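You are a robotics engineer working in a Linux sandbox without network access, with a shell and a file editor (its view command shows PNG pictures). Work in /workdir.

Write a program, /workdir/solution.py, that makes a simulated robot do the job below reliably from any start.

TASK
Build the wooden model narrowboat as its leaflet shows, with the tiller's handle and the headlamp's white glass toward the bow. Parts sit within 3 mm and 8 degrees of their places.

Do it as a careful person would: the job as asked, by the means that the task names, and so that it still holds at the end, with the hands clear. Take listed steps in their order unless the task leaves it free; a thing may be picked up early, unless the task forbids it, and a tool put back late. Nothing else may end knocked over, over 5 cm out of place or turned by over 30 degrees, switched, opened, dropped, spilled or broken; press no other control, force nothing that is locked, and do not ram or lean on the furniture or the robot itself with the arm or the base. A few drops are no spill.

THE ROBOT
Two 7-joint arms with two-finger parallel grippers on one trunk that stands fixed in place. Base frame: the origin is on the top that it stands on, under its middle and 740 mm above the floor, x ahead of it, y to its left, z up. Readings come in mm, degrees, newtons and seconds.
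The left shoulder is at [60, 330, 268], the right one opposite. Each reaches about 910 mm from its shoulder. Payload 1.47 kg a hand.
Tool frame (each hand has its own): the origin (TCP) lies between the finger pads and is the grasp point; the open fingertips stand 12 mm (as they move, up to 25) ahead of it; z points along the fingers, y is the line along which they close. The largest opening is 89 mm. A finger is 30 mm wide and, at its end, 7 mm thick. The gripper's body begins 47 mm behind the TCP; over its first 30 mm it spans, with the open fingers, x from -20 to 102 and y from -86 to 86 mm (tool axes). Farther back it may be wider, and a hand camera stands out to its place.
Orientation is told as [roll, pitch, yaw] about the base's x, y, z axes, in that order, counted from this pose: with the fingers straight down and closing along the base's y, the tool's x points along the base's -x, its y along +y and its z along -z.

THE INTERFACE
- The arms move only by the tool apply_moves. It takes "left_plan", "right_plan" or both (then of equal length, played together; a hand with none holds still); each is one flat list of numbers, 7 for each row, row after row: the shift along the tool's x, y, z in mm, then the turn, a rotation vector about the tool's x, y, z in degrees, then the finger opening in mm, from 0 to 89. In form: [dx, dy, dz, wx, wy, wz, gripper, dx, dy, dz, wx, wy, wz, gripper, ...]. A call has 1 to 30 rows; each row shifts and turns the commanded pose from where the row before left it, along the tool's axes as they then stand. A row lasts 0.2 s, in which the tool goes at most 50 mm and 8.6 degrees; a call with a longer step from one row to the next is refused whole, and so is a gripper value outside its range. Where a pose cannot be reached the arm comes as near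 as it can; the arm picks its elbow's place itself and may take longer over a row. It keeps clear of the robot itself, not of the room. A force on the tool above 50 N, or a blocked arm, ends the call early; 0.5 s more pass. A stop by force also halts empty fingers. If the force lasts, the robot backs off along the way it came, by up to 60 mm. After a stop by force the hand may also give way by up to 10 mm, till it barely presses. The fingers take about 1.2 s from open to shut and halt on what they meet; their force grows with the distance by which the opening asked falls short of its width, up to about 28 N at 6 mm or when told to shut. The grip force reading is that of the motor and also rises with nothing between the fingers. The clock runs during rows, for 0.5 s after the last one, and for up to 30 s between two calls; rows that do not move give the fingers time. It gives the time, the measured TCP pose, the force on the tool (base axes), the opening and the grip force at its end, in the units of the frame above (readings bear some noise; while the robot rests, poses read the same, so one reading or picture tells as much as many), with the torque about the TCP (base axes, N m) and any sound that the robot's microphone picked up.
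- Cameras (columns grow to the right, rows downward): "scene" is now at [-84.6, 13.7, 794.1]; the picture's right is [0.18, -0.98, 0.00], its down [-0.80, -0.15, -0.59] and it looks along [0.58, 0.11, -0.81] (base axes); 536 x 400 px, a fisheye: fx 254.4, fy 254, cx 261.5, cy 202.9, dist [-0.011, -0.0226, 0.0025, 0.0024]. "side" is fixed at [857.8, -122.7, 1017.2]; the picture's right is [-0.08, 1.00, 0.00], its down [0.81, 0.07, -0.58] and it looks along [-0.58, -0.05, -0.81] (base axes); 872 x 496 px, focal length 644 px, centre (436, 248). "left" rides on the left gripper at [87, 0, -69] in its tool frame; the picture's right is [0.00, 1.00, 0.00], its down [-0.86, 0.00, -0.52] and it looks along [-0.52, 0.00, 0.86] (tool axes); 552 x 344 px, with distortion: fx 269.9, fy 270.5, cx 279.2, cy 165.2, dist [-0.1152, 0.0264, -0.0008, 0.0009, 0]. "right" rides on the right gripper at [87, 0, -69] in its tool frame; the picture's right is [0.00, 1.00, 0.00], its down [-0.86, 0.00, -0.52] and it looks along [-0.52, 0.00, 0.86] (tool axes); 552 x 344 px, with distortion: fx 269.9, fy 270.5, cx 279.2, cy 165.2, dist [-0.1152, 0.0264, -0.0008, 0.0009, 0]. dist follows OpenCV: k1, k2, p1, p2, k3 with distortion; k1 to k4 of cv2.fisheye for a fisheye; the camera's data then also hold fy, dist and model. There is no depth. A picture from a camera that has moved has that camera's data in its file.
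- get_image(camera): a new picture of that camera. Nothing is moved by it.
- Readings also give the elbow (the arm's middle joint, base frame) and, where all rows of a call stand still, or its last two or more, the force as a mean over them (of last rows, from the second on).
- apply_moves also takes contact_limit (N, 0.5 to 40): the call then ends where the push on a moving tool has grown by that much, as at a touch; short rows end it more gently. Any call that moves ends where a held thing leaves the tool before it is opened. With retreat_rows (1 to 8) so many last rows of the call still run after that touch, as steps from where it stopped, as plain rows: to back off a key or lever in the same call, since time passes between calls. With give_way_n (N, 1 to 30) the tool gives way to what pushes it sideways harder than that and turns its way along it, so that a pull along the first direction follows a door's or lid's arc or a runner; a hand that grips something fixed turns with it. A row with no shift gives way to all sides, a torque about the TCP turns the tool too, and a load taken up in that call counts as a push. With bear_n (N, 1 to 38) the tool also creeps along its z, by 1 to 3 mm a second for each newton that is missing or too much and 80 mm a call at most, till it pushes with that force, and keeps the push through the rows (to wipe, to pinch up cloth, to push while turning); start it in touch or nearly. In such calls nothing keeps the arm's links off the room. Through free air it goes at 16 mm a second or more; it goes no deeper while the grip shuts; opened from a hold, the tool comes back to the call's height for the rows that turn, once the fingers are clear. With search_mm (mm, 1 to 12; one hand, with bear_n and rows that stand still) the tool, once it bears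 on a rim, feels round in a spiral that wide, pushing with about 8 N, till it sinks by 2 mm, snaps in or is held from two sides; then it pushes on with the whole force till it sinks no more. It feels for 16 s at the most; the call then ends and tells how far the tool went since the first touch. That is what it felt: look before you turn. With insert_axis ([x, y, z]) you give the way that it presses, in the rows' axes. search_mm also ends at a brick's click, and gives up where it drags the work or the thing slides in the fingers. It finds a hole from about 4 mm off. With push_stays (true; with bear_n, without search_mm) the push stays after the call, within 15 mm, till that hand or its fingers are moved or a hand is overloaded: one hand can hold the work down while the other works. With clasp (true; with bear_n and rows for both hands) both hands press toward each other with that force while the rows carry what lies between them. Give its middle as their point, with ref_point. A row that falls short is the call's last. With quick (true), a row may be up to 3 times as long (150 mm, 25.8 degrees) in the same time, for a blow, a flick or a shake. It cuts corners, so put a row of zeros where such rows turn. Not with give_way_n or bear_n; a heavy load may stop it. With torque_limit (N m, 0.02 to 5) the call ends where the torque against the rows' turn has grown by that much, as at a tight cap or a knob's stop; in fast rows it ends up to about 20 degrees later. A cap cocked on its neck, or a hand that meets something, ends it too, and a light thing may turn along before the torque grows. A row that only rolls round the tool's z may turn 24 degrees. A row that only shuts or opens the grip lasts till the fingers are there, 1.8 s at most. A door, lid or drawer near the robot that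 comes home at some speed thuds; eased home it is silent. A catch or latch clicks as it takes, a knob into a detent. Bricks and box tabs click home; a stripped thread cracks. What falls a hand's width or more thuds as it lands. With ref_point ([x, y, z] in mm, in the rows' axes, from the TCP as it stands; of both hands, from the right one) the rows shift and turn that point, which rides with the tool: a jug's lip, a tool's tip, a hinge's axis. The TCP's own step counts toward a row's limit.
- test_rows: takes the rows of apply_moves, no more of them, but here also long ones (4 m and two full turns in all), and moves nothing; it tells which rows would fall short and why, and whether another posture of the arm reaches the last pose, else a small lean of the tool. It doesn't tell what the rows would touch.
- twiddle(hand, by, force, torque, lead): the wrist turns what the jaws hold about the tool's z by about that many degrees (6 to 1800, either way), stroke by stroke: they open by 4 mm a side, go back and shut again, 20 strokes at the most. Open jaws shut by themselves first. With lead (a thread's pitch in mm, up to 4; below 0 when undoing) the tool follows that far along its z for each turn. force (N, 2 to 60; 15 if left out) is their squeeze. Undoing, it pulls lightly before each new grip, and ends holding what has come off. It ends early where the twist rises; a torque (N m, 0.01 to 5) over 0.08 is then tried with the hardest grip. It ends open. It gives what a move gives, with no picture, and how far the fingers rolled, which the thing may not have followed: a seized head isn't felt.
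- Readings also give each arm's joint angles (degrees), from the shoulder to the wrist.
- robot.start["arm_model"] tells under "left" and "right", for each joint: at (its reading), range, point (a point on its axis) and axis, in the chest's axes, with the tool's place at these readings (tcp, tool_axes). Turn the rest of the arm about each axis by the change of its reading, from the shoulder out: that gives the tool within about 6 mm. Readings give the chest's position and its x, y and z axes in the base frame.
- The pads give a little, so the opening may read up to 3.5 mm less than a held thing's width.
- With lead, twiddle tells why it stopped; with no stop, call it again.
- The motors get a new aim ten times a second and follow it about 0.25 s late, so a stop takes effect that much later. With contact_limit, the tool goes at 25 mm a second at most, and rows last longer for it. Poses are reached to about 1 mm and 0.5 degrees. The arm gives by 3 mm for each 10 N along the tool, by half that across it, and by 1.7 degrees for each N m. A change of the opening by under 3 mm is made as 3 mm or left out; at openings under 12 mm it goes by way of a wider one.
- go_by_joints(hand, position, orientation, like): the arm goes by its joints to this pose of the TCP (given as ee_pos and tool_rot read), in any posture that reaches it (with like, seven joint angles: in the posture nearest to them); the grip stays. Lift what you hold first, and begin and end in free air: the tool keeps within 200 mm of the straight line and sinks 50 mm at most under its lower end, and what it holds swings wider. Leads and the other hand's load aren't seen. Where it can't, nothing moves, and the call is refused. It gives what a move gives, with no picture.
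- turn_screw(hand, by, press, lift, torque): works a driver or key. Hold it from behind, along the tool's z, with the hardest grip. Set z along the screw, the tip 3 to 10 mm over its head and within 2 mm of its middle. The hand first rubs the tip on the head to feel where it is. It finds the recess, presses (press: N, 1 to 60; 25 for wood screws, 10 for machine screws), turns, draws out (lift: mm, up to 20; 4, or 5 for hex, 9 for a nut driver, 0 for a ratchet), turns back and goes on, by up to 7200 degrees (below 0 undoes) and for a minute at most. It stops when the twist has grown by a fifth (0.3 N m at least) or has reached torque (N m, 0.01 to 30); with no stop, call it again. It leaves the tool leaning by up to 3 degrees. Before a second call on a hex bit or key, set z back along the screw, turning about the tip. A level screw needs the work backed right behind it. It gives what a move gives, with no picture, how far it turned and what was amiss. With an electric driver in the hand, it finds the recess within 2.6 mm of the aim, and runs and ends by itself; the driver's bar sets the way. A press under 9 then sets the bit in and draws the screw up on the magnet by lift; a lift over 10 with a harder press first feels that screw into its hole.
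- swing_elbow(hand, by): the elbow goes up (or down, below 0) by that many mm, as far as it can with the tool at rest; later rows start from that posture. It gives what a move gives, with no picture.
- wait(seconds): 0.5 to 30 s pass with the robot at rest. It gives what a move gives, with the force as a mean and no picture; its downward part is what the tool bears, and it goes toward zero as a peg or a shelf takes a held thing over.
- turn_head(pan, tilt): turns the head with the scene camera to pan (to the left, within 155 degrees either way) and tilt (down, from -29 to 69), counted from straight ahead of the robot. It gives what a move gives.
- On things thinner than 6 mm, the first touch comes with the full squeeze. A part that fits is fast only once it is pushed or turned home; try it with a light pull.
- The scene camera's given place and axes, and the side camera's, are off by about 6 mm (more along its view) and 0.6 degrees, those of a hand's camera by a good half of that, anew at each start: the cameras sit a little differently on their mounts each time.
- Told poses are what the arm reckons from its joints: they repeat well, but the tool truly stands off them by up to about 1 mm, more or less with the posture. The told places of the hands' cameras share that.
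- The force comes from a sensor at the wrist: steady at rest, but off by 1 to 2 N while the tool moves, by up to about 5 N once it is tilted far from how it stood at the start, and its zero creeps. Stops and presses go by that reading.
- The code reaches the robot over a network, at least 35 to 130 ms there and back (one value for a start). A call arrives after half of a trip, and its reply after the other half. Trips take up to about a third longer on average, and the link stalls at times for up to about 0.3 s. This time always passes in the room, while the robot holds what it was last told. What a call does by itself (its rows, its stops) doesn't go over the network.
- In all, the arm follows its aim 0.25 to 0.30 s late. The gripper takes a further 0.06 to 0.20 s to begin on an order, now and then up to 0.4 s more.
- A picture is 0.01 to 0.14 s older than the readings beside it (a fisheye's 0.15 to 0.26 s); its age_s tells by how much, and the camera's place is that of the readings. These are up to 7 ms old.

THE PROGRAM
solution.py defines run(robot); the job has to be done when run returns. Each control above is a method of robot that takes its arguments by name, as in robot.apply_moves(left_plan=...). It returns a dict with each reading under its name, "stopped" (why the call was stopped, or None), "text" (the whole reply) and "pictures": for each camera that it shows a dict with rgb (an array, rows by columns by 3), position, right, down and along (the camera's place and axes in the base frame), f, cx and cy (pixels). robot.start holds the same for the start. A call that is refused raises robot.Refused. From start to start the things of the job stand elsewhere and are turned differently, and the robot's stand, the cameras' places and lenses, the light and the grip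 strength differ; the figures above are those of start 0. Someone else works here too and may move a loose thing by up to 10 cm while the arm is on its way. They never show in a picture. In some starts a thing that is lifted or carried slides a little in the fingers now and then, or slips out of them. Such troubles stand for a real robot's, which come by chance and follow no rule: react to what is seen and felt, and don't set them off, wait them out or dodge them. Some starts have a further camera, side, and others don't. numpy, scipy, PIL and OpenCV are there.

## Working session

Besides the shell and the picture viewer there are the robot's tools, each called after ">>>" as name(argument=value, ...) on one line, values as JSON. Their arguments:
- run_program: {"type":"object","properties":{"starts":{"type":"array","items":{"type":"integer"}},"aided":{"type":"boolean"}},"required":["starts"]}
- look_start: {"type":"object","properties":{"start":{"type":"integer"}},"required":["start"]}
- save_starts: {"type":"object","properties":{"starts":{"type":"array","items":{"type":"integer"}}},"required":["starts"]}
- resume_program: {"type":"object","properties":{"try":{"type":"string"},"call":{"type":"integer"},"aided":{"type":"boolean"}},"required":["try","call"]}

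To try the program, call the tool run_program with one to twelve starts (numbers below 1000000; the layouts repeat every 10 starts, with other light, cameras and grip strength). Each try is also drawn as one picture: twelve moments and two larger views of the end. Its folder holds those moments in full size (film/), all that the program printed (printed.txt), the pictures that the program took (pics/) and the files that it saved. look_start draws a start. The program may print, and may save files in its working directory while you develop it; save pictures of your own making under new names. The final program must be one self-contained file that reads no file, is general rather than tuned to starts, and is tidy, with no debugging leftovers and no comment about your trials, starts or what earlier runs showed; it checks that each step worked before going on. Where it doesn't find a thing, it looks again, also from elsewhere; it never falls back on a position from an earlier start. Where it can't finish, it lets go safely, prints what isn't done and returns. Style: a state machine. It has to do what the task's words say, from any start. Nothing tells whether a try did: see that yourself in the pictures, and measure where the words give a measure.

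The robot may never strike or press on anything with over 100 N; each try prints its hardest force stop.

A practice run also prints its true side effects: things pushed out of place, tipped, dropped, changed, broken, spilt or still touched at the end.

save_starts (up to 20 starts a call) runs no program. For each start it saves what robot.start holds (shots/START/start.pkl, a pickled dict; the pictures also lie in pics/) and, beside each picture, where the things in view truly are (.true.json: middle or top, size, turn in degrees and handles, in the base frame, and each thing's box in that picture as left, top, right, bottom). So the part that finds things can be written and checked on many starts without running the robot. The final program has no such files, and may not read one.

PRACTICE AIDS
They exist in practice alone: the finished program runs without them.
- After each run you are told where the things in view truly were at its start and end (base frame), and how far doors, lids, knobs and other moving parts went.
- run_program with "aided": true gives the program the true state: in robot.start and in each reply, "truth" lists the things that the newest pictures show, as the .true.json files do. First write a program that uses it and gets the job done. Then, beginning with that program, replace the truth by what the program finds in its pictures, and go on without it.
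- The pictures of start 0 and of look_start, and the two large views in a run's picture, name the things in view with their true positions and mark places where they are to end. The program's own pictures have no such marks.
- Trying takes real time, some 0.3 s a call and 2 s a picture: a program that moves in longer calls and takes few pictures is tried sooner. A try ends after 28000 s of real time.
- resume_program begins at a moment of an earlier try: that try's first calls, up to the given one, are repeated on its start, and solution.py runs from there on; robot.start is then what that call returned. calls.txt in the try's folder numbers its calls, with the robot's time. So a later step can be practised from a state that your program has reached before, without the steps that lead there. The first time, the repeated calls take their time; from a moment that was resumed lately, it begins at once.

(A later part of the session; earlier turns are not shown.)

```bash
cd /workdir && ls && wc -l src/* && cat src/h_job.py
```

```text
build.py
dev
pics
runs
sheet.py
shots
solution.py
src
start0
v
   222 src/a_geometry.py
   244 src/b_kit.py
   219 src/c_vision.py
   329 src/c_vision2.py
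   154 src/d_body.py
   345 src/e_motion.py
   311 src/f_bench.py
   418 src/g_grasp.py
   527 src/h_job.py
  2769 total


# ---------------------------------------------------------------- the job

ATTEMPTS = 10  # times that a part is gone for
INSERTIONS = 3  # tries for each time that it is taken
SEARCHES = 5  # of the whole table, for a part that is needed and missing
EARLY_SURVEYS = 4  # by one arm or the other, before work begins with a later part still missing
MISHAPS = 50  # setbacks in all
REVIEWS = 3
SAG_ROOM = 22.0  # left under a cabin, which can slide a long way in the fingers


class State(enum.Enum):
    (START, SURVEY, TAKE_STOCK, CHOOSE, SEARCH, RELOCATE, PLAN, APPROACH, DRAG, GRASP, CARRY, ALIGN, INSERT, SET_DOWN,
     RELEASE, CHECK, RECOVER, REVIEW, FINISH, DONE) = range(20)


def same_spin(kind, pose, like):
    """The pose, with a round part's turn about its own axis taken from another pose."""
    if kind.folds != ROUND:
        return pose
    return frame(pose[:3, 3], (swing(like[:3, 2], pose[:3, 2]) @ like)[:3, :3])


def squared(held, pinch):
    """A part's pose in the tool frame once the pads have shut on it."""
    middle, axis = np.add(pinch.least, pinch.most) / 2, held[:3, :3] @ pinch.axis
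    return nudge(held, np.r_[-Y * carry(held, middle), rotvec_of(swing(axis, Y * np.sign(axis[1])))], middle)


def fit_dangling(shape, view, held):
    """The merit and the pose, in the tool frame, of a large part that has all but slipped out of the fingers."""
    down, belief = -view.tool[2, :3] * [1, 0, 1], stiffness((8, 1, 8), (0.5, 10, 0.5), view.tool[:3, :3])
    guesses = (nudge(held, np.r_[down * length, Y * tilt], shape.centre)
               for length in range(9, 46, 9) for tilt in range(-30, 31, 15))
    poses = (refine(shape, view.tool @ guess, [view], belief, (), (16, 11, 7, 4, 2.5, 1.5)).pose for guess in guesses)
    return max(((merit_of(shape, pose, [view], ()), inverse(view.tool) @ pose) for pose in poses),
               key=lambda pair: pair[0])


def fit_held(kind, view, held, pulls):
    """A held part's pose in the tool frame, and whether it has slid from `held`.

    One picture tells only how far it has moved across the line of sight. The rest follows from the `pulls`:
    the directions, in the tool frame, in which its weight has drawn it.
    """
    shape, centre = kind.shape, carry(held, kind.shape.centre)
    across = unit(np.cross(Y, centre - CAMERA_PLACE))
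    belief = (stiffness((1.5, 1, 1.5), (0.5, 0.8, 0.5), view.tool[:3, :3])
              + depth_belief(view, carry(view.tool, centre), 0.08))

    def fitted(slide):
        pose = refine(shape, view.tool @ frame(slide) @ held, [view], belief, (), (3, 2, 1.5, 1.5)).pose
        return merit_of(shape, pose, [view], ()) - 0.01 * np.linalg.norm(slide), inverse(view.tool) @ pose

    pulls = [pull * [1, 0, 1] for pull in pulls if abs(pull @ across) > 0.25]
    slides = [0 * Z] + [pull * length for pull in pulls for length in (3, 6, 9, 12)]
    merit, pose = max(map(fitted, slides), key=lambda pair: pair[0])
    if merit < 0.45 and not kind.small:
        better, dangling = fit_dangling(shape, view, held)
        LOG("dangling", merit, better, carry(dangling, shape.centre) - centre, rotvec_of(dangling @ inverse(held)))
        SHOW("dangling", view, [(shape, view.tool @ dangling)])
        if better > max(merit + 0.15, 0.45):
            return dangling, True
    seen = (carry(pose, shape.centre) - centre) @ across
    pull = max(pulls, key=lambda pull: pull @ across * seen, default=0 * Z)
    slid = abs(seen) > 1.1 and pull @ across * seen > 0
    pose = fitted(pull * seen / (pull @ across) if slid else 0 * Z)[1]
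    LOG("held", merit, carry(pose, shape.centre) - centre, rotvec_of(pose @ inverse(held)), "slid" * int(slid))
    SHOW("held", view, [(shape, view.tool @ pose)])
    return same_spin(kind, pose, held), slid


class Job:
    """The state machine. Each state is a method that returns the next state."""

    def __init__(self, robot):
        self.robot, self.bench = robot, Bench(robot)
        self.step = self.thing = self.course = None
        self.taken = self.held = None  # the held part's pose in the tool frame: since it last slid, and as last seen
        self.leads = []  # places at which to look for what is lost
        self.boat_in_doubt = False
        self.views, self.barred = [], []
        self.attempts = collections.Counter()
        self.surveys = self.searches = self.insertions = self.returns = self.mishaps = self.reviews = 0

    @property
    def kind(self):
        return STEPS[self.step][0]

    @property
    def arm(self):
        return self.bench.active

    def run(self, state=State.START):
        while state is not State.DONE:
            state = self.advance(state)

    def advance(self, state):
        try:
            return getattr(self, state.name.lower())()
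        except (Trouble, self.robot.Refused) as trouble:
            print(f"Setback in {state.name}: {trouble}")
            LOG("TROUBLE", trouble)
            self.mishaps += 1
            if self.mishaps > MISHAPS:
                return State.FINISH
            return State.SURVEY if state in (State.START, State.SURVEY) else State.RECOVER

    def move(self, goal, pace=25.0, **options):
        stopped = self.arm.slide(goal, pace, **options)
        if stopped:
            raise Trouble(f"a move of the {self.arm.hand} hand ended early: {stopped}")

    def lift(self, height):
        """Raises the hand to a height; where the robot's own body is in the way, it first backs off."""
        arm = self.arm
        if height > arm.aim[2, 3] + 1:
            stopped = arm.slide(raised(arm.aim, height - arm.aim[2, 3]), CARRYING_PACE)
            if stopped == FELL_SHORT:
                self.move(arm.aim @ frame(-25 * Z), 5, contact_limit=8)
                self.move(raised(arm.aim, max(0, height - arm.aim[2, 3])), CARRYING_PACE)
            elif stopped:
                raise Trouble(f"the {arm.hand} hand was stopped as it rose: {stopped}")

    # -- finding

    def start(self):
        for arm in self.bench.arms:
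            x, y, z = arm.pose[:3, 3]
            arm.slide(frame((min(x, 360), y, max(z, 330)), arm.pose[:3, :3]))
        return State.SURVEY

    def survey(self):
        """The arms look the table over in turn, till each has measured its camera against the hull."""
        bench, arm = self.bench, self.bench.arms[self.surveys % 2]
        if len(bench.calibrated) == 2:
            return State.TAKE_STOCK
        if self.surveys >= 8:
            return State.FINISH
        self.surveys += 1
        self.views = self.views[-8:] + bench.survey(arm, (self.surveys - 1) // 2)
        bench.find_fixtures([HULL], self.views)
        if HULL in bench.fixtures and arm not in bench.calibrated:
            bench.calibrate(arm)
            LOG("calibrated", arm.hand, bench.cameras[arm].offset, bench.hull.pose)
        return State.SURVEY

    def take_stock(self):
        self.bench.take_stock(self.views)
        LOG("stock", len(self.bench.things()), [thing for thing in self.bench.loose if self.step and thing.kind is self.kind], "missing", self.bench.missing())
        return State.CHOOSE

    def open_steps(self):
        """The steps that are left and whose seat is there."""
        seated = self.bench.seated
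        return [step for step, (_, _, level) in enumerate(STEPS)
                if step not in seated and self.attempts[step] < ATTEMPTS
                and all(earlier in seated for earlier in range(step) if STEPS[earlier][2] < level)]

    def choose(self):
        if not self.open_steps():
            return State.REVIEW
        if self.boat_in_doubt:
            self.views = []
            return State.RELOCATE
        self.step = self.open_steps()[0]
        things = [thing for thing in self.bench.loose if thing.kind is self.kind]
        if self.bench.missing():
            if self.leads or (self.surveys < EARLY_SURVEYS if things else self.searches < SEARCHES):
                return State.SEARCH
        if not things:
            self.attempts[self.step], self.searches = ATTEMPTS, 0
            return State.CHOOSE
        self.searches = 0
        self.thing = self.thing if self.thing in things else things[0]
        if self.accept():
            return State.CHOOSE
        self.attempts[self.step] += 1
        return State.PLAN

    def overview(self):
        """Views of the whole table, by both arms."""
        self.surveys += 2
        return [view for arm in (self.arm, self.arm.mate) for view in self.bench.survey(arm, self.surveys // 2 - 1)]

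    def search(self):
        """Looks for a part that is lost: first where it was last known, then all over."""
        bench = self.bench
        if self.leads:
            spot = self.leads.pop() * [1, 1, 0]
            self.views = list(bench.circle(spot, 300, 2))
            bench.confirm(self.views, spot)
        else:
            self.views = self.overview()
            self.searches += 1
            if self.searches == 3:
                bench.loose = []
        if not self.views:
            return State.CHOOSE
        return State.TAKE_STOCK if bench.track_boat(self.views, DECK) else State.RELOCATE

    def relocate(self):
        """Looks for the boat once it has shifted: round its old place and all over, by turns."""
        bench = self.bench
        for attempt in range(SEARCHES):
            views = self.overview() if attempt % 2 else list(bench.circle(bench.hull.centre, 320, 3, 5 * attempt))
            if views and bench.find_boat(views):
                self.boat_in_doubt, self.views = False, self.views + views
                return State.TAKE_STOCK
        return State.FINISH

    def drop_record(self):
        self.bench.loose = [thing for thing in self.bench.loose if thing is not self.thing]

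    def forget(self):
        """Takes the part as lost, near where it was last known."""
        self.drop_record()
        self.leads = [self.thing.centre]

    def note(self, pose):
        """Takes the part as lying loose in that pose."""
        self.drop_record()
        self.thing = Thing(self.kind, pose)
        self.bench.loose.append(self.thing)

    def accept(self):
        """Takes the step as done if its part is in its seat."""
        if not self.bench.in_seat(self.step, self.thing.pose):
            return False
        self.drop_record()
        self.bench.seated.add(self.step)
        self.bench.place_boat(self.bench.hull.pose)
        self.thing, self.barred = None, []
        return True

    # -- taking

    def plan(self):
        self.course = Planner(self.bench, self.thing, self.bench.seat(self.step), self.barred).plan()
        if self.course is None:
            self.barred = []
            raise Trouble(f"there is no way to take the {self.kind.name}")
        LOG("plan", self.thing, self.course.arm.hand, self.course.cost, "seat" if self.course.inserted else "detour", self.course.hold.pinch.width if self.course.hold.pinch else "DRAG", angle_between(self.course.tool(self.course.take)[:3, 2], -Z), angle_between(self.course.tool(self.course.leave)[:3, 2], -Z))
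        return State.APPROACH

    def approach(self):
        take, arm = self.course.take, self.course.arm
        self.bench.use(arm)
        arm.set_grip(take.opening)
        if arm.travel(frame(take.way * STAND_OFF) @ self.course.tool(take), take.posture, self.bench.obstacles()):
            return State.GRASP if self.course.hold.pinch else State.DRAG
        self.barred.append((arm, self.course.tool(take)))
        return State.CHOOSE

    def drag(self):
        """Shifts the part with shut fingers, which come down on it or behind it."""
        arm, course, tool = self.arm, self.course, self.course.tool(self.course.take)
        self.barred.append((arm, tool))
        self.move(raised(tool, 12), 5, contact_limit=6)
        if arm.slide(raised(tool, -course.hold.feel), 1.5, contact_limit=3):
            arm.slide(raised(arm.aim, -1.5))
        start = arm.pose
        arm.slide(course.leave.pose @ inverse(course.take.pose) @ arm.aim, 3, contact_limit=8 + course.hold.feel / 2)
        self.note(frame((arm.pose - start)[:3, 3] * [1, 1, 0]) @ self.thing.pose)
        self.move(raised(arm.pose, STAND_OFF), 8)
        self.forget()
        return State.CHOOSE

    def sight(self, pose):
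        """Takes a picture and returns the loose part's pose near the given one, or None if it is not there."""
        kind, screens, first = self.kind, solids_of(self.bench.things(self.thing)), not self.views
        self.views.append(self.bench.snap(self.arm))
        belief = stiffness((4, 4, 0.6), (1.5, 1.5, 6) if kind.small else (0.4, 0.4, 3))
        reaches, fits = (12, 7, 4.5, 3, 2, 1.5, 1.5)[kind.small if first else 3:], []
        for spin, handicap in [(np.eye(4), 0)] + [(spin, 0.08) for spin in kind.lookalikes if first and not kind.small]:
            fit = refine(kind.shape, self.course.take.pose @ spin, self.views, belief, screens, reaches,
                         start=pose @ spin)
            fits.append((merit_of(kind.shape, fit.pose, self.views[-1:], screens) - handicap, fit.pose))
        merit, fitted = max(fits, key=lambda pair: pair[0])
        LOG("sight", *[pair[0] for pair in fits], carry(fitted, kind.shape.centre), difference(kind, fitted, pose))
        SHOW("sight", self.views[-1], [(kind.shape, fitted)], screens)
        return same_spin(kind, fitted, pose) if merit > (0.33 if first else 0.15) else None

    def grasp(self):
        arm, take, hold, kind = self.arm, self.course.take, self.course.hold, self.kind
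        self.views = []
        pose = self.sight(take.pose)
        if pose is None:
            self.barred.append((arm, self.course.tool(take)))
            self.forget()
            return State.CHOOSE
        apart, askew = difference(kind, pose, take.pose)
        if apart > 6 or askew > 12:
            self.note(pose)
            return State.CHOOSE
        tool = frame(carry(pose, hold.tool[:3, 3]), (rested(kind, pose) @ hold.tool)[:3, :3])
        self.barred.append((arm, self.course.tool(take)))  # till it has worked
        self.move(frame(take.way * 35) @ tool, 5, contact_limit=8)
        if arm.slide(tool, 5, contact_limit=5):
            LOG("touched", gap_between(arm.pose, tool))
            if gap_between(arm.pose, tool)[0] > 3.5:
                raise Trouble(f"the fingers met something at the {kind.name}")
            arm.slide(frame(take.way) @ arm.pose)
        last = self.sight(pose)
        if last is None or difference(kind, last, pose)[0] > 3.5:
            raise Trouble(f"the {kind.name} is not seen between the fingers")
        arm.set_grip(0)
        LOG("shut", arm.opening, hold.pinch.width, arm.reading("contact_force"))
        if not (arm.opening > 4 if hold.pinch.rough else -3.5 < arm.opening - hold.pinch.width < 2.5):
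            raise Trouble(f"the fingers did not shut squarely on the {kind.name}")
        self.barred.pop()
        held = inverse(self.views[-1].tool) @ last
        self.taken = self.held = held if hold.pinch.rough else squared(held, hold.pinch)
        self.drop_record()
        self.insertions = self.returns = 0
        arm.load = carry(self.held, kind.shape.edge[::4])
        self.lift(arm.aim[2, 3] + LIFT)
        return State.CARRY

    # -- placing

    @property
    def destination(self):
        """Where the held part goes; after a setback, that is where it came from."""
        return self.course.take if self.returns else self.course.leave

    def over(self, stop):
        """The tool's pose with the held part, however it hangs, well above one end of the plan."""
        tool = self.course.tool(stop)
        sag = carry(stop.pose, self.kind.shape.corners)[:, 2].min() - carry(tool, self.arm.load)[:, 2].min()
        return raised(tool, LIFT + max(sag, 0) + SAG_ROOM * (self.kind in CABINS))

    def carry(self):
        if not self.arm.travel(self.over(self.destination), self.destination.posture, self.bench.obstacles()):
            self.barred.append((self.arm, self.course.tool(self.destination)))
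            raise Trouble(f"there is no way to carry the {self.kind.name}")
        return State.ALIGN if self.course.inserted and not self.returns else State.SET_DOWN

    def watch(self):
        """Takes a picture and fits how the part sits in the fingers."""
        view = self.bench.snap(self.arm)
        if self.arm.opening < 4:
            raise Trouble(f"the {self.kind.name} is no longer in the fingers")
        pulls = -self.course.tool(self.course.take)[2, :3], -view.tool[2, :3]
        self.held, slid = fit_held(self.kind, view, self.taken, pulls if angle_between(*pulls) > 20 else pulls[1:])
        self.taken = self.held if slid else self.taken
        self.arm.load = carry(self.held, self.kind.shape.edge[::4])
        view.fingers += moved(self.kind.shape.solids, view.tool @ self.held)
        self.views.append(view)

    def track_boat(self):
        if not self.bench.track_boat(self.views, STEPS[self.step][2]):
            self.boat_in_doubt = True
            raise Trouble("the boat is not where it was")

    def seat(self):
        """The held part's seat, turned as the part is."""
        part = self.arm.pose @ self.held
        seat = min(self.bench.seat(self.step) @ QUARTERS, key=lambda seat: gap_between(seat, part)[1])
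        return same_spin(self.kind, seat, part)

    def home(self, height=0.0):
        """The tool's pose with the held part so high over its seat; till it is low, it shuns its neighbour."""
        shun = self.bench.hull.pose[:3, 0] * AWAY_FROM_NEIGHBOUR.get(self.kind, 0) * (3.0 if height >= HOVER else 0.2)
        return frame(shun + Z * height) @ self.seat() @ inverse(self.held)

    def offset(self):
        """Where the held part is from its seat, in the seat's axes."""
        return (inverse(self.bench.seat(self.step)) @ self.arm.pose @ self.held)[:3, 3]

    def align(self):
        self.views = []
        self.watch()
        if not self.kind.small:  # it hides its seat from the camera, and is held aside: best away from the trunk
            above = raised(self.arm.aim, max(0, LIFT + 5 - self.offset()[2]))
            asides = (above @ frame(Y * np.copysign(1, above[0, 1]) * distance) for distance in (65, 45, -65, -45))
            aside = next((pose for pose in asides if self.arm.can_slide(pose, self.bench.obstacles())), None)
            if aside is not None:
                self.move(aside, CARRYING_PACE)
                self.watch()
        self.track_boat()
        self.move(self.home(LIFT), CARRYING_PACE)
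        self.move(self.home(HOVER), 5, contact_limit=8)
        self.watch()
        self.track_boat()
        return State.INSERT

    def looks_home(self):
        """Whether the held part, which sinks no further, is seen in line with its seat: it may have slid unseen."""
        self.views, centre = [], self.kind.shape.centre
        self.watch()
        self.track_boat()
        part = self.arm.pose @ self.held
        sight = unit(carry(part, centre) - self.views[0].pose[:3, 3])
        sunk = frame(-sight * self.offset()[2] / min(sight[2], -0.3)) @ part
        apart, askew = gap_between(sunk, self.seat(), centre)
        LOG("looks home", self.offset(), apart, askew)
        if apart > 1.8 or askew > 5:
            return False
        self.held = inverse(self.arm.pose) @ sunk
        return True

    def insert(self):
        arm = self.arm
        self.insertions += 1
        self.move(self.home(11), 2)
        arm.settle(self.home(11))
        free = arm.force
        LOG("after settle", self.offset(), gap_between(self.home(), arm.pose)[1])
        arm.slide(self.home(-4), 1.5, contact_limit=9)
        LOG("descended", self.offset(), arm.force - free)
        for searched in (False, True):
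            if 0.5 < self.offset()[2] < 7.3:
                arm.slide(raised(arm.aim, -self.offset()[2] - 6), 1.5, contact_limit=14)
                LOG("pushed", self.offset(), arm.force - free)
            if self.offset()[2] > 3 and not searched:
                down = (arm.pose[:3, :3].T @ -Z).tolist()
                arm.play([[0, 0, 0, 0, 0, 0, arm.grip]] * 3, bear_n=10, search_mm=2.5 + self.insertions,
                         insert_axis=down)
                LOG("searched", self.offset(), arm.force - free)
                arm.relax(free)
            else:
                break
        arm.relax(free)
        if self.offset()[2] < 2.2 or (self.offset()[2] < 5.5 and self.looks_home()):
            return State.RELEASE
        self.move(raised(arm.pose, HOVER), 4)
        self.move(self.home(LIFT), 8)
        if self.insertions >= INSERTIONS:
            self.boat_in_doubt = True
            raise Trouble(f"the {self.kind.name} does not go in")
        return State.ALIGN

    def set_down(self):
        self.views = []
        self.watch()
        centre, target, part = self.kind.shape.centre, self.destination.pose, self.arm.pose @ self.held
        part = nudge(part, np.r_[0, 0, 0, rotvec_of(swing(part[:3, :3] @ target[2, :3], Z))], centre)
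        tool = frame(carry(target, centre) - carry(part, centre)) @ part @ inverse(self.held)
        if not self.arm.slide(raised(tool, HOVER), 5, contact_limit=6):
            self.arm.slide(raised(tool, -5), 2, contact_limit=3.5)
        return State.RELEASE

    def let_go(self):
        self.arm.set_grip(loosened(self.arm.opening))
        self.note(self.arm.pose @ self.held)
        self.held, self.arm.load = None, ()

    def release(self):
        self.let_go()
        self.move(frame(self.destination.way * STAND_OFF) @ self.arm.aim, 8)
        return State.CHECK

    def check(self):
        """Looks at the part that was let go; at one that should be in its seat and seems not to be, from all round."""
        bench, due = self.bench, self.bench.in_seat(self.step, self.thing.pose, 5)
        steady = due or (not self.returns and np.linalg.norm(off_rest(self.kind, self.thing.pose)) < 9)
        pose = bench.examine(self.thing, [bench.snap(self.arm)] if steady else [], STEPS[self.step][2] if due else None)
        if due and (pose is None or not bench.in_seat(self.step, pose)):
            pose = bench.examine(self.thing, list(bench.circle(self.thing.centre, 200, 3)), STEPS[self.step][2])
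            self.boat_in_doubt = pose is not None and not bench.in_seat(self.step, pose)  # it may have gone along
        if pose is None:
            self.forget()
        else:
            self.note(pose)
            LOG("check", carry(inverse(bench.seat(self.step)), pose[:3, 3]), difference(self.kind, pose, bench.seat(self.step)))
        return State.CHOOSE

    # -- setbacks and the end

    def recover(self):
        """Gets the hand free and empty after a setback: a held part goes back to where it was taken."""
        arm = self.arm
        if self.held is not None:
            arm.rest(1.5)
            if arm.opening > 4 and self.returns < 2:
                self.returns += 1
                self.lift(self.clear_height())
                return State.CARRY
        self.free_hand()
        if self.thing:
            self.forget()
        return State.CHOOSE

    def clear_height(self):
        """How high the tool is when lifted over the nearer end of the plan."""
        tools = map(self.over, (self.course.take, self.course.leave))
        return min(tools, key=lambda tool: gap_between(tool, self.arm.pose)[0])[2, 3]

    def free_hand(self):
        """Lowers what the hand holds onto whatever is under it, opens, and draws back from anything near."""
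        arm = self.arm
        if self.held is not None:
            if arm.opening > 4:
                arm.slide(raised(arm.pose, -carry(arm.pose, arm.load)[:, 2].min() - 3), 5, contact_limit=4)
            self.let_go()
        elif arm.grip == 0:
            arm.set_grip(max(self.course.take.opening, loosened(arm.opening)))
        if (arm.margins(arm.joints, self.bench.obstacles(), arm.outline)[0, 1:] < (15, 50)).any():
            arm.slide(frame(unit(Z - 2 * arm.pose[:3, 2]) * STAND_OFF) @ arm.pose, 10)

    def review(self):
        """A last look along the boat: a fitting that is no longer in its seat is sought and put back."""
        bench = self.bench
        self.reviews += 1
        if self.reviews > REVIEWS or not bench.seated:
            return State.FINISH
        for step, thing in bench.astray():
            print(f"The {thing.kind.name} is not in its seat.")
            bench.seated.remove(step)
            self.leads = [thing.centre]
        bench.place_boat(bench.hull.pose)
        return State.CHOOSE if self.open_steps() else State.FINISH

    def finish(self):
        for tidy in self.free_hand, lambda: self.bench.park(self.arm):
            with contextlib.suppress(Trouble, self.robot.Refused):
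                tidy()
        undone = [kind.name for step, (kind, _, _) in enumerate(STEPS) if step not in self.bench.seated]
        print("Not done: " + ", ".join(undone) if undone else "The narrowboat is built.")
        return State.DONE


def run(robot):
    Job(robot).run()
```

```bash
cd /workdir && cat dev/lg3.sh; dev/lg3.sh 039_start250 245 262; dev/lg3.sh 038_start249 305 322; cat src/e_motion.py
```

```text
#!/bin/bash
# lg3.sh RUN FROM TO : very short log between two calls
grep -E "plan |DROP|true-lost|TROUBLE|inspect|searched|no route|REFUSED|touched|slid|Traceback|Error|check |${X:-NOTHING}" /workdir/runs/$1*/log.txt | awk -v a=${2:-0} -v b=${3:-99999} '{c=substr($2,2)+0} c>=a&&c<=b' | sed -E 's/^ *[0-9]+ //; s/; the commanded pose.*//; s/([0-9]{2})\.[0-9]+/\1/g; s/(\.[0-9])[0-9]\b/\1/g; s/(model|mushroom|cabin|water|life|the|of|held thing) //g; s/ +/ /g; s/TROUBLE.*practice.*/./; s/stopped in row.*force.*/FORCE/' | grep -v '^c[0-9]* \.$' | awk '{k=$0; sub(/^c[0-9]+ /,"",k); gsub(/[-0-9.]+/,"",k); if (k!=p && k!=pp || k!=ppp) print; ppp=pp; pp=p; p=k}' | cut -c1-${W:-110}
c255 searched [-5.0 -8.1 -2.0] [-3.3 -1.9 10]
c315 searched [-5.6 -5.7 -0.5] [-12 1.0 11]
c321 check [-7.3 -4.3 -0.1] (8.5 1.0)
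c321 plan green cabin@[200 -54 63]t0m0.0 left 9.7 seat 56 0.0 0.1


# ---------------------------------------------------------------- motion

FAR = 60.0  # clearances beyond this are not told apart
CRUISE = 62.0  # the height that clears a loose part wherever it lies
CARRYING_PACE = 10.0  # per row; a part that slips out at that speed does not roll far
LONGEST_LEG = np.array([50, 50, 60, 60, 90, 70, 200])  # for each joint, in one move by the joints
GIVE = np.array([0.15, 0.15, 0.3])  # how far a newton pushes the tool along its axes
PARK_JOINTS = np.array([-168.0, 12, 0, 40, 0, 128, 0])  # leans an idle arm back, away from the table
FELL_SHORT = "it fell short"


class Trouble(Exception):
    """A step did not work out."""


def clearance(solids, points, limit=FAR, table=0.0):
    """Each point's distance from the table and the solids, up to `limit`."""
    spots = points.reshape(-1, 3)
    least = np.minimum(spots[:, 2] - table, limit)
    low, high = spots.min(0) - limit, spots.max(0) + limit
    for solid in solids:
        if (solid.most > low).all() and (solid.least < high).all():
            near = np.flatnonzero(((spots > solid.least - limit) & (spots < solid.most + limit)).all(1))
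            from_ball = np.linalg.norm(spots[near] - solid.centre, axis=1) - solid.radius
            least[near] = np.minimum(least[near], np.maximum(solid.clearance(spots[near]), from_ball))
    return least.reshape(points.shape[:-1])


def ball_gaps(a, radii_a, b, radii_b):
    """For each row, the least gap between balls a and balls b."""
    squares = (a * a).sum(-1)[:, :, None] + (b * b).sum(-1)[:, None] - 2 * a @ b.transpose(0, 2, 1)
    return (np.sqrt(np.maximum(squares, 0)) - np.reshape(radii_a, (-1, 1)) - radii_b).min((1, 2))


def tool_pose(position, roll_pitch_yaw):
    return frame(position, Rotation.from_euler("xyz", roll_pitch_yaw, degrees=True).as_matrix() @ FINGERS_DOWN)


def between(a, b, share):
    return frame(a[:3, 3] + share * (b[:3, 3] - a[:3, 3]),
                 (a @ turn(share * rotvec_of(inverse(a) @ b)))[:3, :3])


class Arm:
    """One arm: its readings, its straight moves, and its planned moves through the room."""

    def __init__(self, robot, hand, readings):
        self.robot, self.hand, self.readings = robot, hand, readings
        self.chain = Chain(robot.start, hand)
        self.mate = None
        self.side = 1 if hand == "left" else -1
        self.park_pose = self.chain.forward(PARK_JOINTS)[0][0]
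        self.column = np.array([(*self.chain.points[0, :2], height) for height in range(10, 211, 50)])
        self.taken_as_parked = False
        self.aim = self.pose
        self.grip = WIDEST
        self.load = ()
        self.random = np.random.default_rng(1)

    def reading(self, name):
        return np.array(self.readings[f"{self.hand}_{name}"], float)

    @property
    def pose(self):
        return tool_pose(self.reading("ee_pos"), self.reading("tool_rot"))

    @property
    def joints(self):
        return self.reading("joint angles")

    @property
    def opening(self):
        return float(self.reading("opening"))

    @property
    def force(self):
        return self.reading("contact_force")

    @property
    def outline(self):
        return hand_outline(self.opening, self.load)

    def bulk(self):
        """Balls that fill the arm and its hand as they stand."""
        tools, centres = self.chain.balls(PARK_JOINTS if self.taken_as_parked else self.joints)
        hand = carry(tools[0], [(0, 45, -65), (0, -45, -65), (0, 35, -10), (0, -35, -10), (0, 0, -115), (85, 0, -80)])
        return np.vstack([centres[0], hand, self.column]), np.r_[Chain.RADII, 45, 45, 36, 36, 55, 30, [50] * 5]

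    # -- what is possible

    def link_room(self, joints, solids, outline):
        """For rows of joint angles, the links' room from the things, and the arm's room from the robot."""
        tools, balls = self.chain.balls(joints)
        hand = outline @ tools[:, :3, :3].transpose(0, 2, 1) + tools[:, None, :3, 3]
        radii, upper, fore, wrist = Chain.RADII, Chain.UPPER_ARM, Chain.FOREARM, Chain.WRIST
        outer = slice(fore.start, None)
        mate, mate_radii = self.mate.bulk()
        flanks = 8.0 * (abs(outline[:, 1]) > 45)  # the robot keeps a wider berth round the fingers' linkage
        gaps = [(clearance(solids + TRUNK, balls[:, outer], FAR + 50) - radii[outer]).min(1),
                clearance(TRUNK, hand, table=-np.inf).min(1),
                ball_gaps(balls, radii, mate[None], mate_radii) - 26,
                ball_gaps(hand, flanks, mate[None], mate_radii) - 22,
                ball_gaps(balls[:, wrist], radii[wrist], balls[:, upper], radii[upper]) - 23,
                ball_gaps(hand, 0, balls[:, :wrist.start], radii[:wrist.start]) - 22,
                ball_gaps(balls[:, wrist], radii[wrist], self.column[None], 50) - 18,
                ball_gaps(hand, flanks, self.column[None], 50) - 24]
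        return np.min(gaps, axis=0)

    def margins(self, joints, solids, outline):
        """For rows of joint angles: the links' room, the room round the hand and its load, and their height."""
        tools = self.chain.forward(joints)[0]
        points = outline @ tools[:, :3, :3].transpose(0, 2, 1) + tools[:, None, :3, 3]
        return np.c_[self.link_room(joints, solids, outline), clearance(solids, points).min(1), points[..., 2].min(1)]

    def strains(self, tools):
        """A quick guess of how awkward each of some tool poses is."""
        x, y = (tools[:, :2, 3] - self.column[0, :2]).T
        seeds = np.tile([0.0, 0, 0, 110, 0, 70, 0], (len(tools), 1))
        seeds[:, 0] = self.chain.mirror * np.degrees(np.arctan2(y, x))
        joints, good = self.chain.solve(tools, seeds, np.zeros(len(tools)), 18)
        room = self.link_room(joints, [], hand_outline(40))
        return self.chain.awkwardness(joints) + 100 * ~good + 2 * np.clip(15 - room, 0, 60)

    def postures(self, poses, solids, opening=None):
        """Good postures at the first of some poses from which the others are reached too, best first."""
        near, outline = self.joints, self.outline if opening is None else hand_outline(opening)
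        seeds = np.vstack([near, self.chain.seeds])
        for elbows in (np.zeros(len(seeds)), np.resize([50.0, -50.0, 25.0, -25.0], len(seeds))):
            first, good = self.chain.solve(poses[0], seeds, elbows)
            first = first[good]
            first = first[np.unique(np.round(first / 6), axis=0, return_index=True)[1]]
            joints, cost = first, 0.05 * abs(first - near).sum(1)
            for pose in poses:
                if not len(first):
                    break
                joints, good = self.chain.solve(pose, joints, rounds=6)
                room = self.link_room(joints, solids, outline)
                good &= room > 5
                cost = cost + (self.chain.awkwardness(joints) + 4 * np.clip(22 - room, 0, None)) / len(poses)
                first, joints, cost = first[good], joints[good], cost[good]
            if len(first):
                return sorted(zip(cost, first), key=lambda pair: pair[0])
        return []

    def can_slide(self, goal, solids):
        """Whether the straight way to a pose is within reach and clear."""
        poses = np.array([between(self.pose, goal, share) for share in (0.33, 0.66, 1)])
        joints, good = self.chain.solve(poses, np.tile(self.joints, (3, 1)), rounds=8)
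        need = np.minimum((4, 12, 12), self.margins(self.joints, solids, self.outline) - 1)
        return good.all() and (self.margins(joints, solids, self.outline) > need).all()

    # -- moves

    def _call(self, control, **arguments):
        reply = control(**arguments)
        self.readings.update(reply)
        return reply["stopped"]

    def rows_to(self, goal, pace):
        shift, rotvec = goal[:3, 3] - self.aim[:3, 3], rotvec_of(inverse(self.aim) @ goal)
        count = int(min(30, max(np.linalg.norm(shift) / pace, np.linalg.norm(rotvec) / 6) + 1))
        return [[*(between(self.aim, goal, k / count)[:3, :3].T @ shift / count), *(rotvec / count), self.grip]
                for k in range(count)]

    def play(self, rows, **options):
        plan = [float(number) for row in rows for number in row]
        return self._call(self.robot.apply_moves, **{f"{self.hand}_plan": plan}, **options)

    def slide(self, goal, pace=25.0, **options):
        """Goes straight to a pose. Returns why it stopped short, or None."""
        return self._follow(self.rows_to(goal, pace), goal, **options)

    def _follow(self, rows, goal, **options):
        stopped = self.play(rows, **options)
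        miss, twist = gap_between(goal, self.pose)
        self.aim = self.pose if stopped or miss > 2 or twist > 2 else goal
        return stopped or (FELL_SHORT if miss > 7 or twist > 4 else None)

    def settle(self, goal):
        """Works off most of what is left between the measured pose and `goal`."""
        miss, twist = gap_between(goal, self.pose, (0, 0, 25))
        if miss > 0.5 or twist > 0.4:
            self.aim = between(goal, self.pose, 0.7)
            self.slide(goal)

    def relax(self, free):
        """Takes back a push that is left over; `free` is what the force reads with no push."""
        axes, push = self.pose[:3, :3], self.force - free
        self.aim = frame(-axes @ (push @ axes * GIVE)) @ self.pose
        if np.linalg.norm(push) > 3:
            self.slide(self.pose)

    def rest(self, seconds=0.5):
        self._call(self.robot.wait, seconds=seconds)

        self.grip = float(np.clip(opening, 0, WIDEST))
        self.play([[0, 0, 0, 0, 0, 0, self.grip]])

    def _leg(self, goal, posture):
        angles = Rotation.from_matrix(goal[:3, :3] @ FINGERS_DOWN).as_euler("xyz", degrees=True)
        stopped = self._call(self.robot.go_by_joints, hand=self.hand, position=goal[:3, 3].tolist(),
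                             orientation=angles.tolist(), like=posture.tolist())
        self.aim = self.pose if stopped else goal
        if stopped:
            raise Trouble(f"the {self.hand} arm was stopped on its way: {stopped}")

    def _hurry(self, route, wariness):
        for end in route:
            count = int((abs(end - self.joints) / LONGEST_LEG).max() * (1 + wariness / 12)) + 1
            for step in np.linspace(self.joints, end, count + 1)[1:]:
                self._leg(self.chain.forward(step)[0][0], step)

    def _glide(self, steps):
        """Goes through close-set postures, a row for each. Rows leave the elbow free, so it is set right at times."""
        for some in np.array_split(steps, len(steps) // 8 + 1):
            poses = self.chain.forward(some)[0]
            moves = [inverse(a) @ b for a, b in zip([self.aim, *poses], poses)]
            stopped = self._follow([[*move[:3, 3], *rotvec_of(move), self.grip] for move in moves], poses[-1])
            if stopped and stopped != FELL_SHORT:
                raise Trouble(f"the {self.hand} arm was stopped on its way: {stopped}")
            if abs(self.joints - some[-1]).max() > 6 or gap_between(poses[-1], self.pose)[0] > 3:
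                self._leg(poses[-1], some[-1])

    def travel(self, goal, posture, solids):
        """Goes to `goal`, in about that posture; with a load, slowly and low. Returns whether there was a way."""
        posture = self.chain.solve(goal, posture, rounds=8)[0][0]
        for wariness in (0, 12):
            router = Router(self, self.joints, posture, solids, self.outline, wariness)
            route = router.route()
            if route is None:
                LOG("no route", self.hand, self.joints, posture, self.margins(np.array([self.joints, posture]), solids, self.outline))
                return False
            with contextlib.suppress(self.robot.Refused):
                if len(self.load):
                    self._glide(router.draped(route)[1:])
                else:
                    self._hurry(route, wariness)
                return gap_between(goal, self.pose)[0] < 5
        return False

    def go(self, goal, solids):
        """Goes to a pose in the free, in any good posture."""
        return any(self.travel(goal, posture, solids) for _, posture in self.postures([goal], solids)[:3])


class Router:
    """Finds postures that lead an arm clear of everything to a goal, by growing a tree of ways from each end."""

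    SWEEP = np.array([1, 1, 0.7, 0.8, 0.5, 0.5, 0.3])  # how much each joint moves the hand
    SPREAD = np.array([25, 20, 15, 20, 30, 20, 40])

    def __init__(self, arm, start, goal, solids, outline, wariness=0):
        self.arm, self.ends = arm, np.array([start, goal])
        self.margins = functools.partial(arm.margins, solids=solids, outline=outline)
        self.at_ends = self.margins(self.ends)
        self.wanted = np.array([14.0 + wariness, 22, CRUISE])

    def advance(self, a, b):
        """The free postures on the straight way from a toward b, and whether they reach it."""
        steps = np.linspace(a, b, int((abs(b - a) * self.SWEEP).sum() / 3) + 2)
        away = abs(steps[:, None] - self.ends).max(2, keepdims=True)
        need = np.minimum((self.at_ends - 1.5 + away * (0.25, 0.4, 0.8)).min(1), self.wanted)
        for first in range(0, len(steps), 12):
            blocked = (self.margins(steps[first:first + 12]) < need[first:first + 12]).any(1)
            if blocked.any():
                return steps[:first + blocked.argmax()], False
        return steps, True

    def free(self, a, b):
        return self.advance(a, b)[1]

    def grow(self, tree, target):
        """Extends a tree toward a posture. Returns the new way, or None, and whether it gets there."""
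        way = min(tree, key=lambda way: (abs(way[-1] - target) * self.SWEEP).sum())
        steps, reached = self.advance(way[-1], target)
        if not reached and len(steps) < 4:
            return None, False
        tree.append(way + [steps[-1 if reached else -2]])
        return tree[-1], reached

    def shortened(self, way):
        kept, at = [], 0
        while at < len(way) - 1:
            at = next(k for k in range(len(way) - 1, at, -1) if k == at + 1 or self.free(way[at], way[k]))
            kept.append(way[at])
        return kept

    def spaced(self, way):
        """Postures along a way, one for each row of a slow move."""
        fine = np.vstack([np.linspace(a, b, int(abs(b - a).max()) + 2) for a, b in zip(way, way[1:])])
        tools = self.arm.chain.forward(fine)[0]
        turns = Rotation.from_matrix(tools[:, :3, :3])
        rows = np.max([np.linalg.norm(np.diff(tools[:, :3, 3], axis=0), axis=1) / CARRYING_PACE,
                       np.degrees((turns[:-1].inv() * turns[1:]).magnitude()) / 6,
                       abs(np.diff(fine, axis=0)).max(1) / 6], axis=0)
        marks = np.r_[0, np.cumsum(rows)]
        even = np.linspace(0, marks[-1], int(marks[-1]) + 2)
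        return np.transpose([np.interp(even, marks, column) for column in fine.T])

    def draped(self, route):
        """The route in close-set postures, each let down as far as is safe."""
        chain, steps = self.arm.chain, self.spaced([self.ends[0], *route])
        tools, lowered, count = chain.forward(steps)[0], steps.copy(), np.arange(len(steps))
        depths, sinking = np.zeros(len(steps)), count[1:-1]
        while len(sinking):
            depths[sinking] += 10
            lowered[sinking], good = chain.solve(raised(tools[sinking], -depths[sinking]), lowered[sinking], rounds=4)
            good &= (self.margins(lowered[sinking]) > self.wanted).all(1)
            depths[sinking[~good]] -= 10
            sinking = sinking[good]
        depths = (depths + CARRYING_PACE * abs(count[:, None] - count)).min(1)
        return self.spaced(chain.solve(raised(tools, -depths), steps, rounds=10)[0])

    def route(self, attempts=1500):
        """The postures to pass through, the goal last; or None."""
        chain, random, (start, goal) = self.arm.chain, self.arm.random, self.ends
        if self.free(start, goal):
            return [goal]
        trees, tools = ([[start]], [[goal]]), chain.forward(self.ends)[0]
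        for height in (40, 80, 130, 200):
            for tree, posture, good in zip(trees, *chain.solve(raised(tools, height), self.ends, rounds=10)):
                if good and self.free(tree[-1][-1], posture):
                    tree.append(tree[-1] + [posture])
            if self.free(trees[0][-1][-1], trees[1][-1][-1]):
                return self.shortened(trees[0][-1] + trees[1][-1][::-1])
        for attempt in range(attempts):
            side = attempt % 2
            via = start + (goal - start) * random.random() + random.normal(0, self.SPREAD * min(1 + attempt / 80, 3))
            via = np.clip(via, chain.limits[:, 0] + 8, chain.limits[:, 1] - 8)
            if chain.forward(via)[0][0, 2, 3] < tools[:, 2, 3].max() + 120 + 2 * attempt:
                way = self.grow(trees[side], via)[0]
                rest, joined = self.grow(trees[1 - side], way[-1]) if way else (None, False)
                if joined:
                    return self.shortened((way + rest[-2::-1])[::1 - 2 * side])
        return None


def camera_pose(target, distance, bearing, elevation):
    """The tool pose from which its camera looks down at `target`, seen just clear of the fingers."""
    tool = turn(Z * bearing) @ tool_pose((0, 0, 0), (0, elevation - 53.0, 0))
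    sight = carry(turn(Z * bearing) @ turn(Y * elevation), X)
    return frame(target - distance * sight - carry(tool, CAMERA_PLACE)) @ tool
```

```bash
cd /workdir && cat build.py; grep -h "searched" runs/03[6-9]*/printed.txt | wc -l; grep "searched" runs/03[6-9]*/printed.txt | cut -c1-160 | head -40
```

```text
"""build.py final | dev [extra files]: LOG(/SHOW( lines are dev-only."""
import sys,glob,re
text=''.join(open(f).read() for f in sorted(glob.glob('/workdir/src/*.py')))
if sys.argv[1]=='final':
    text=''.join(l for l in text.splitlines(True) if not re.match(r'\s*(LOG|SHOW)\(',l))
else:
    text+=open('/workdir/dev/hook.py').read()+''.join(open(f).read() if f[0]!='@' else 'RESUME=%r\n'%glob.glob('/workdir/runs/%s*/ck%s.pkl'%tuple(f[1:].split(':')))[0] for f in sys.argv[2:])
compile(text,'solution.py','exec'); open('/workdir/solution.py','w').write(text); print(len(text.splitlines()),'lines')
0
```

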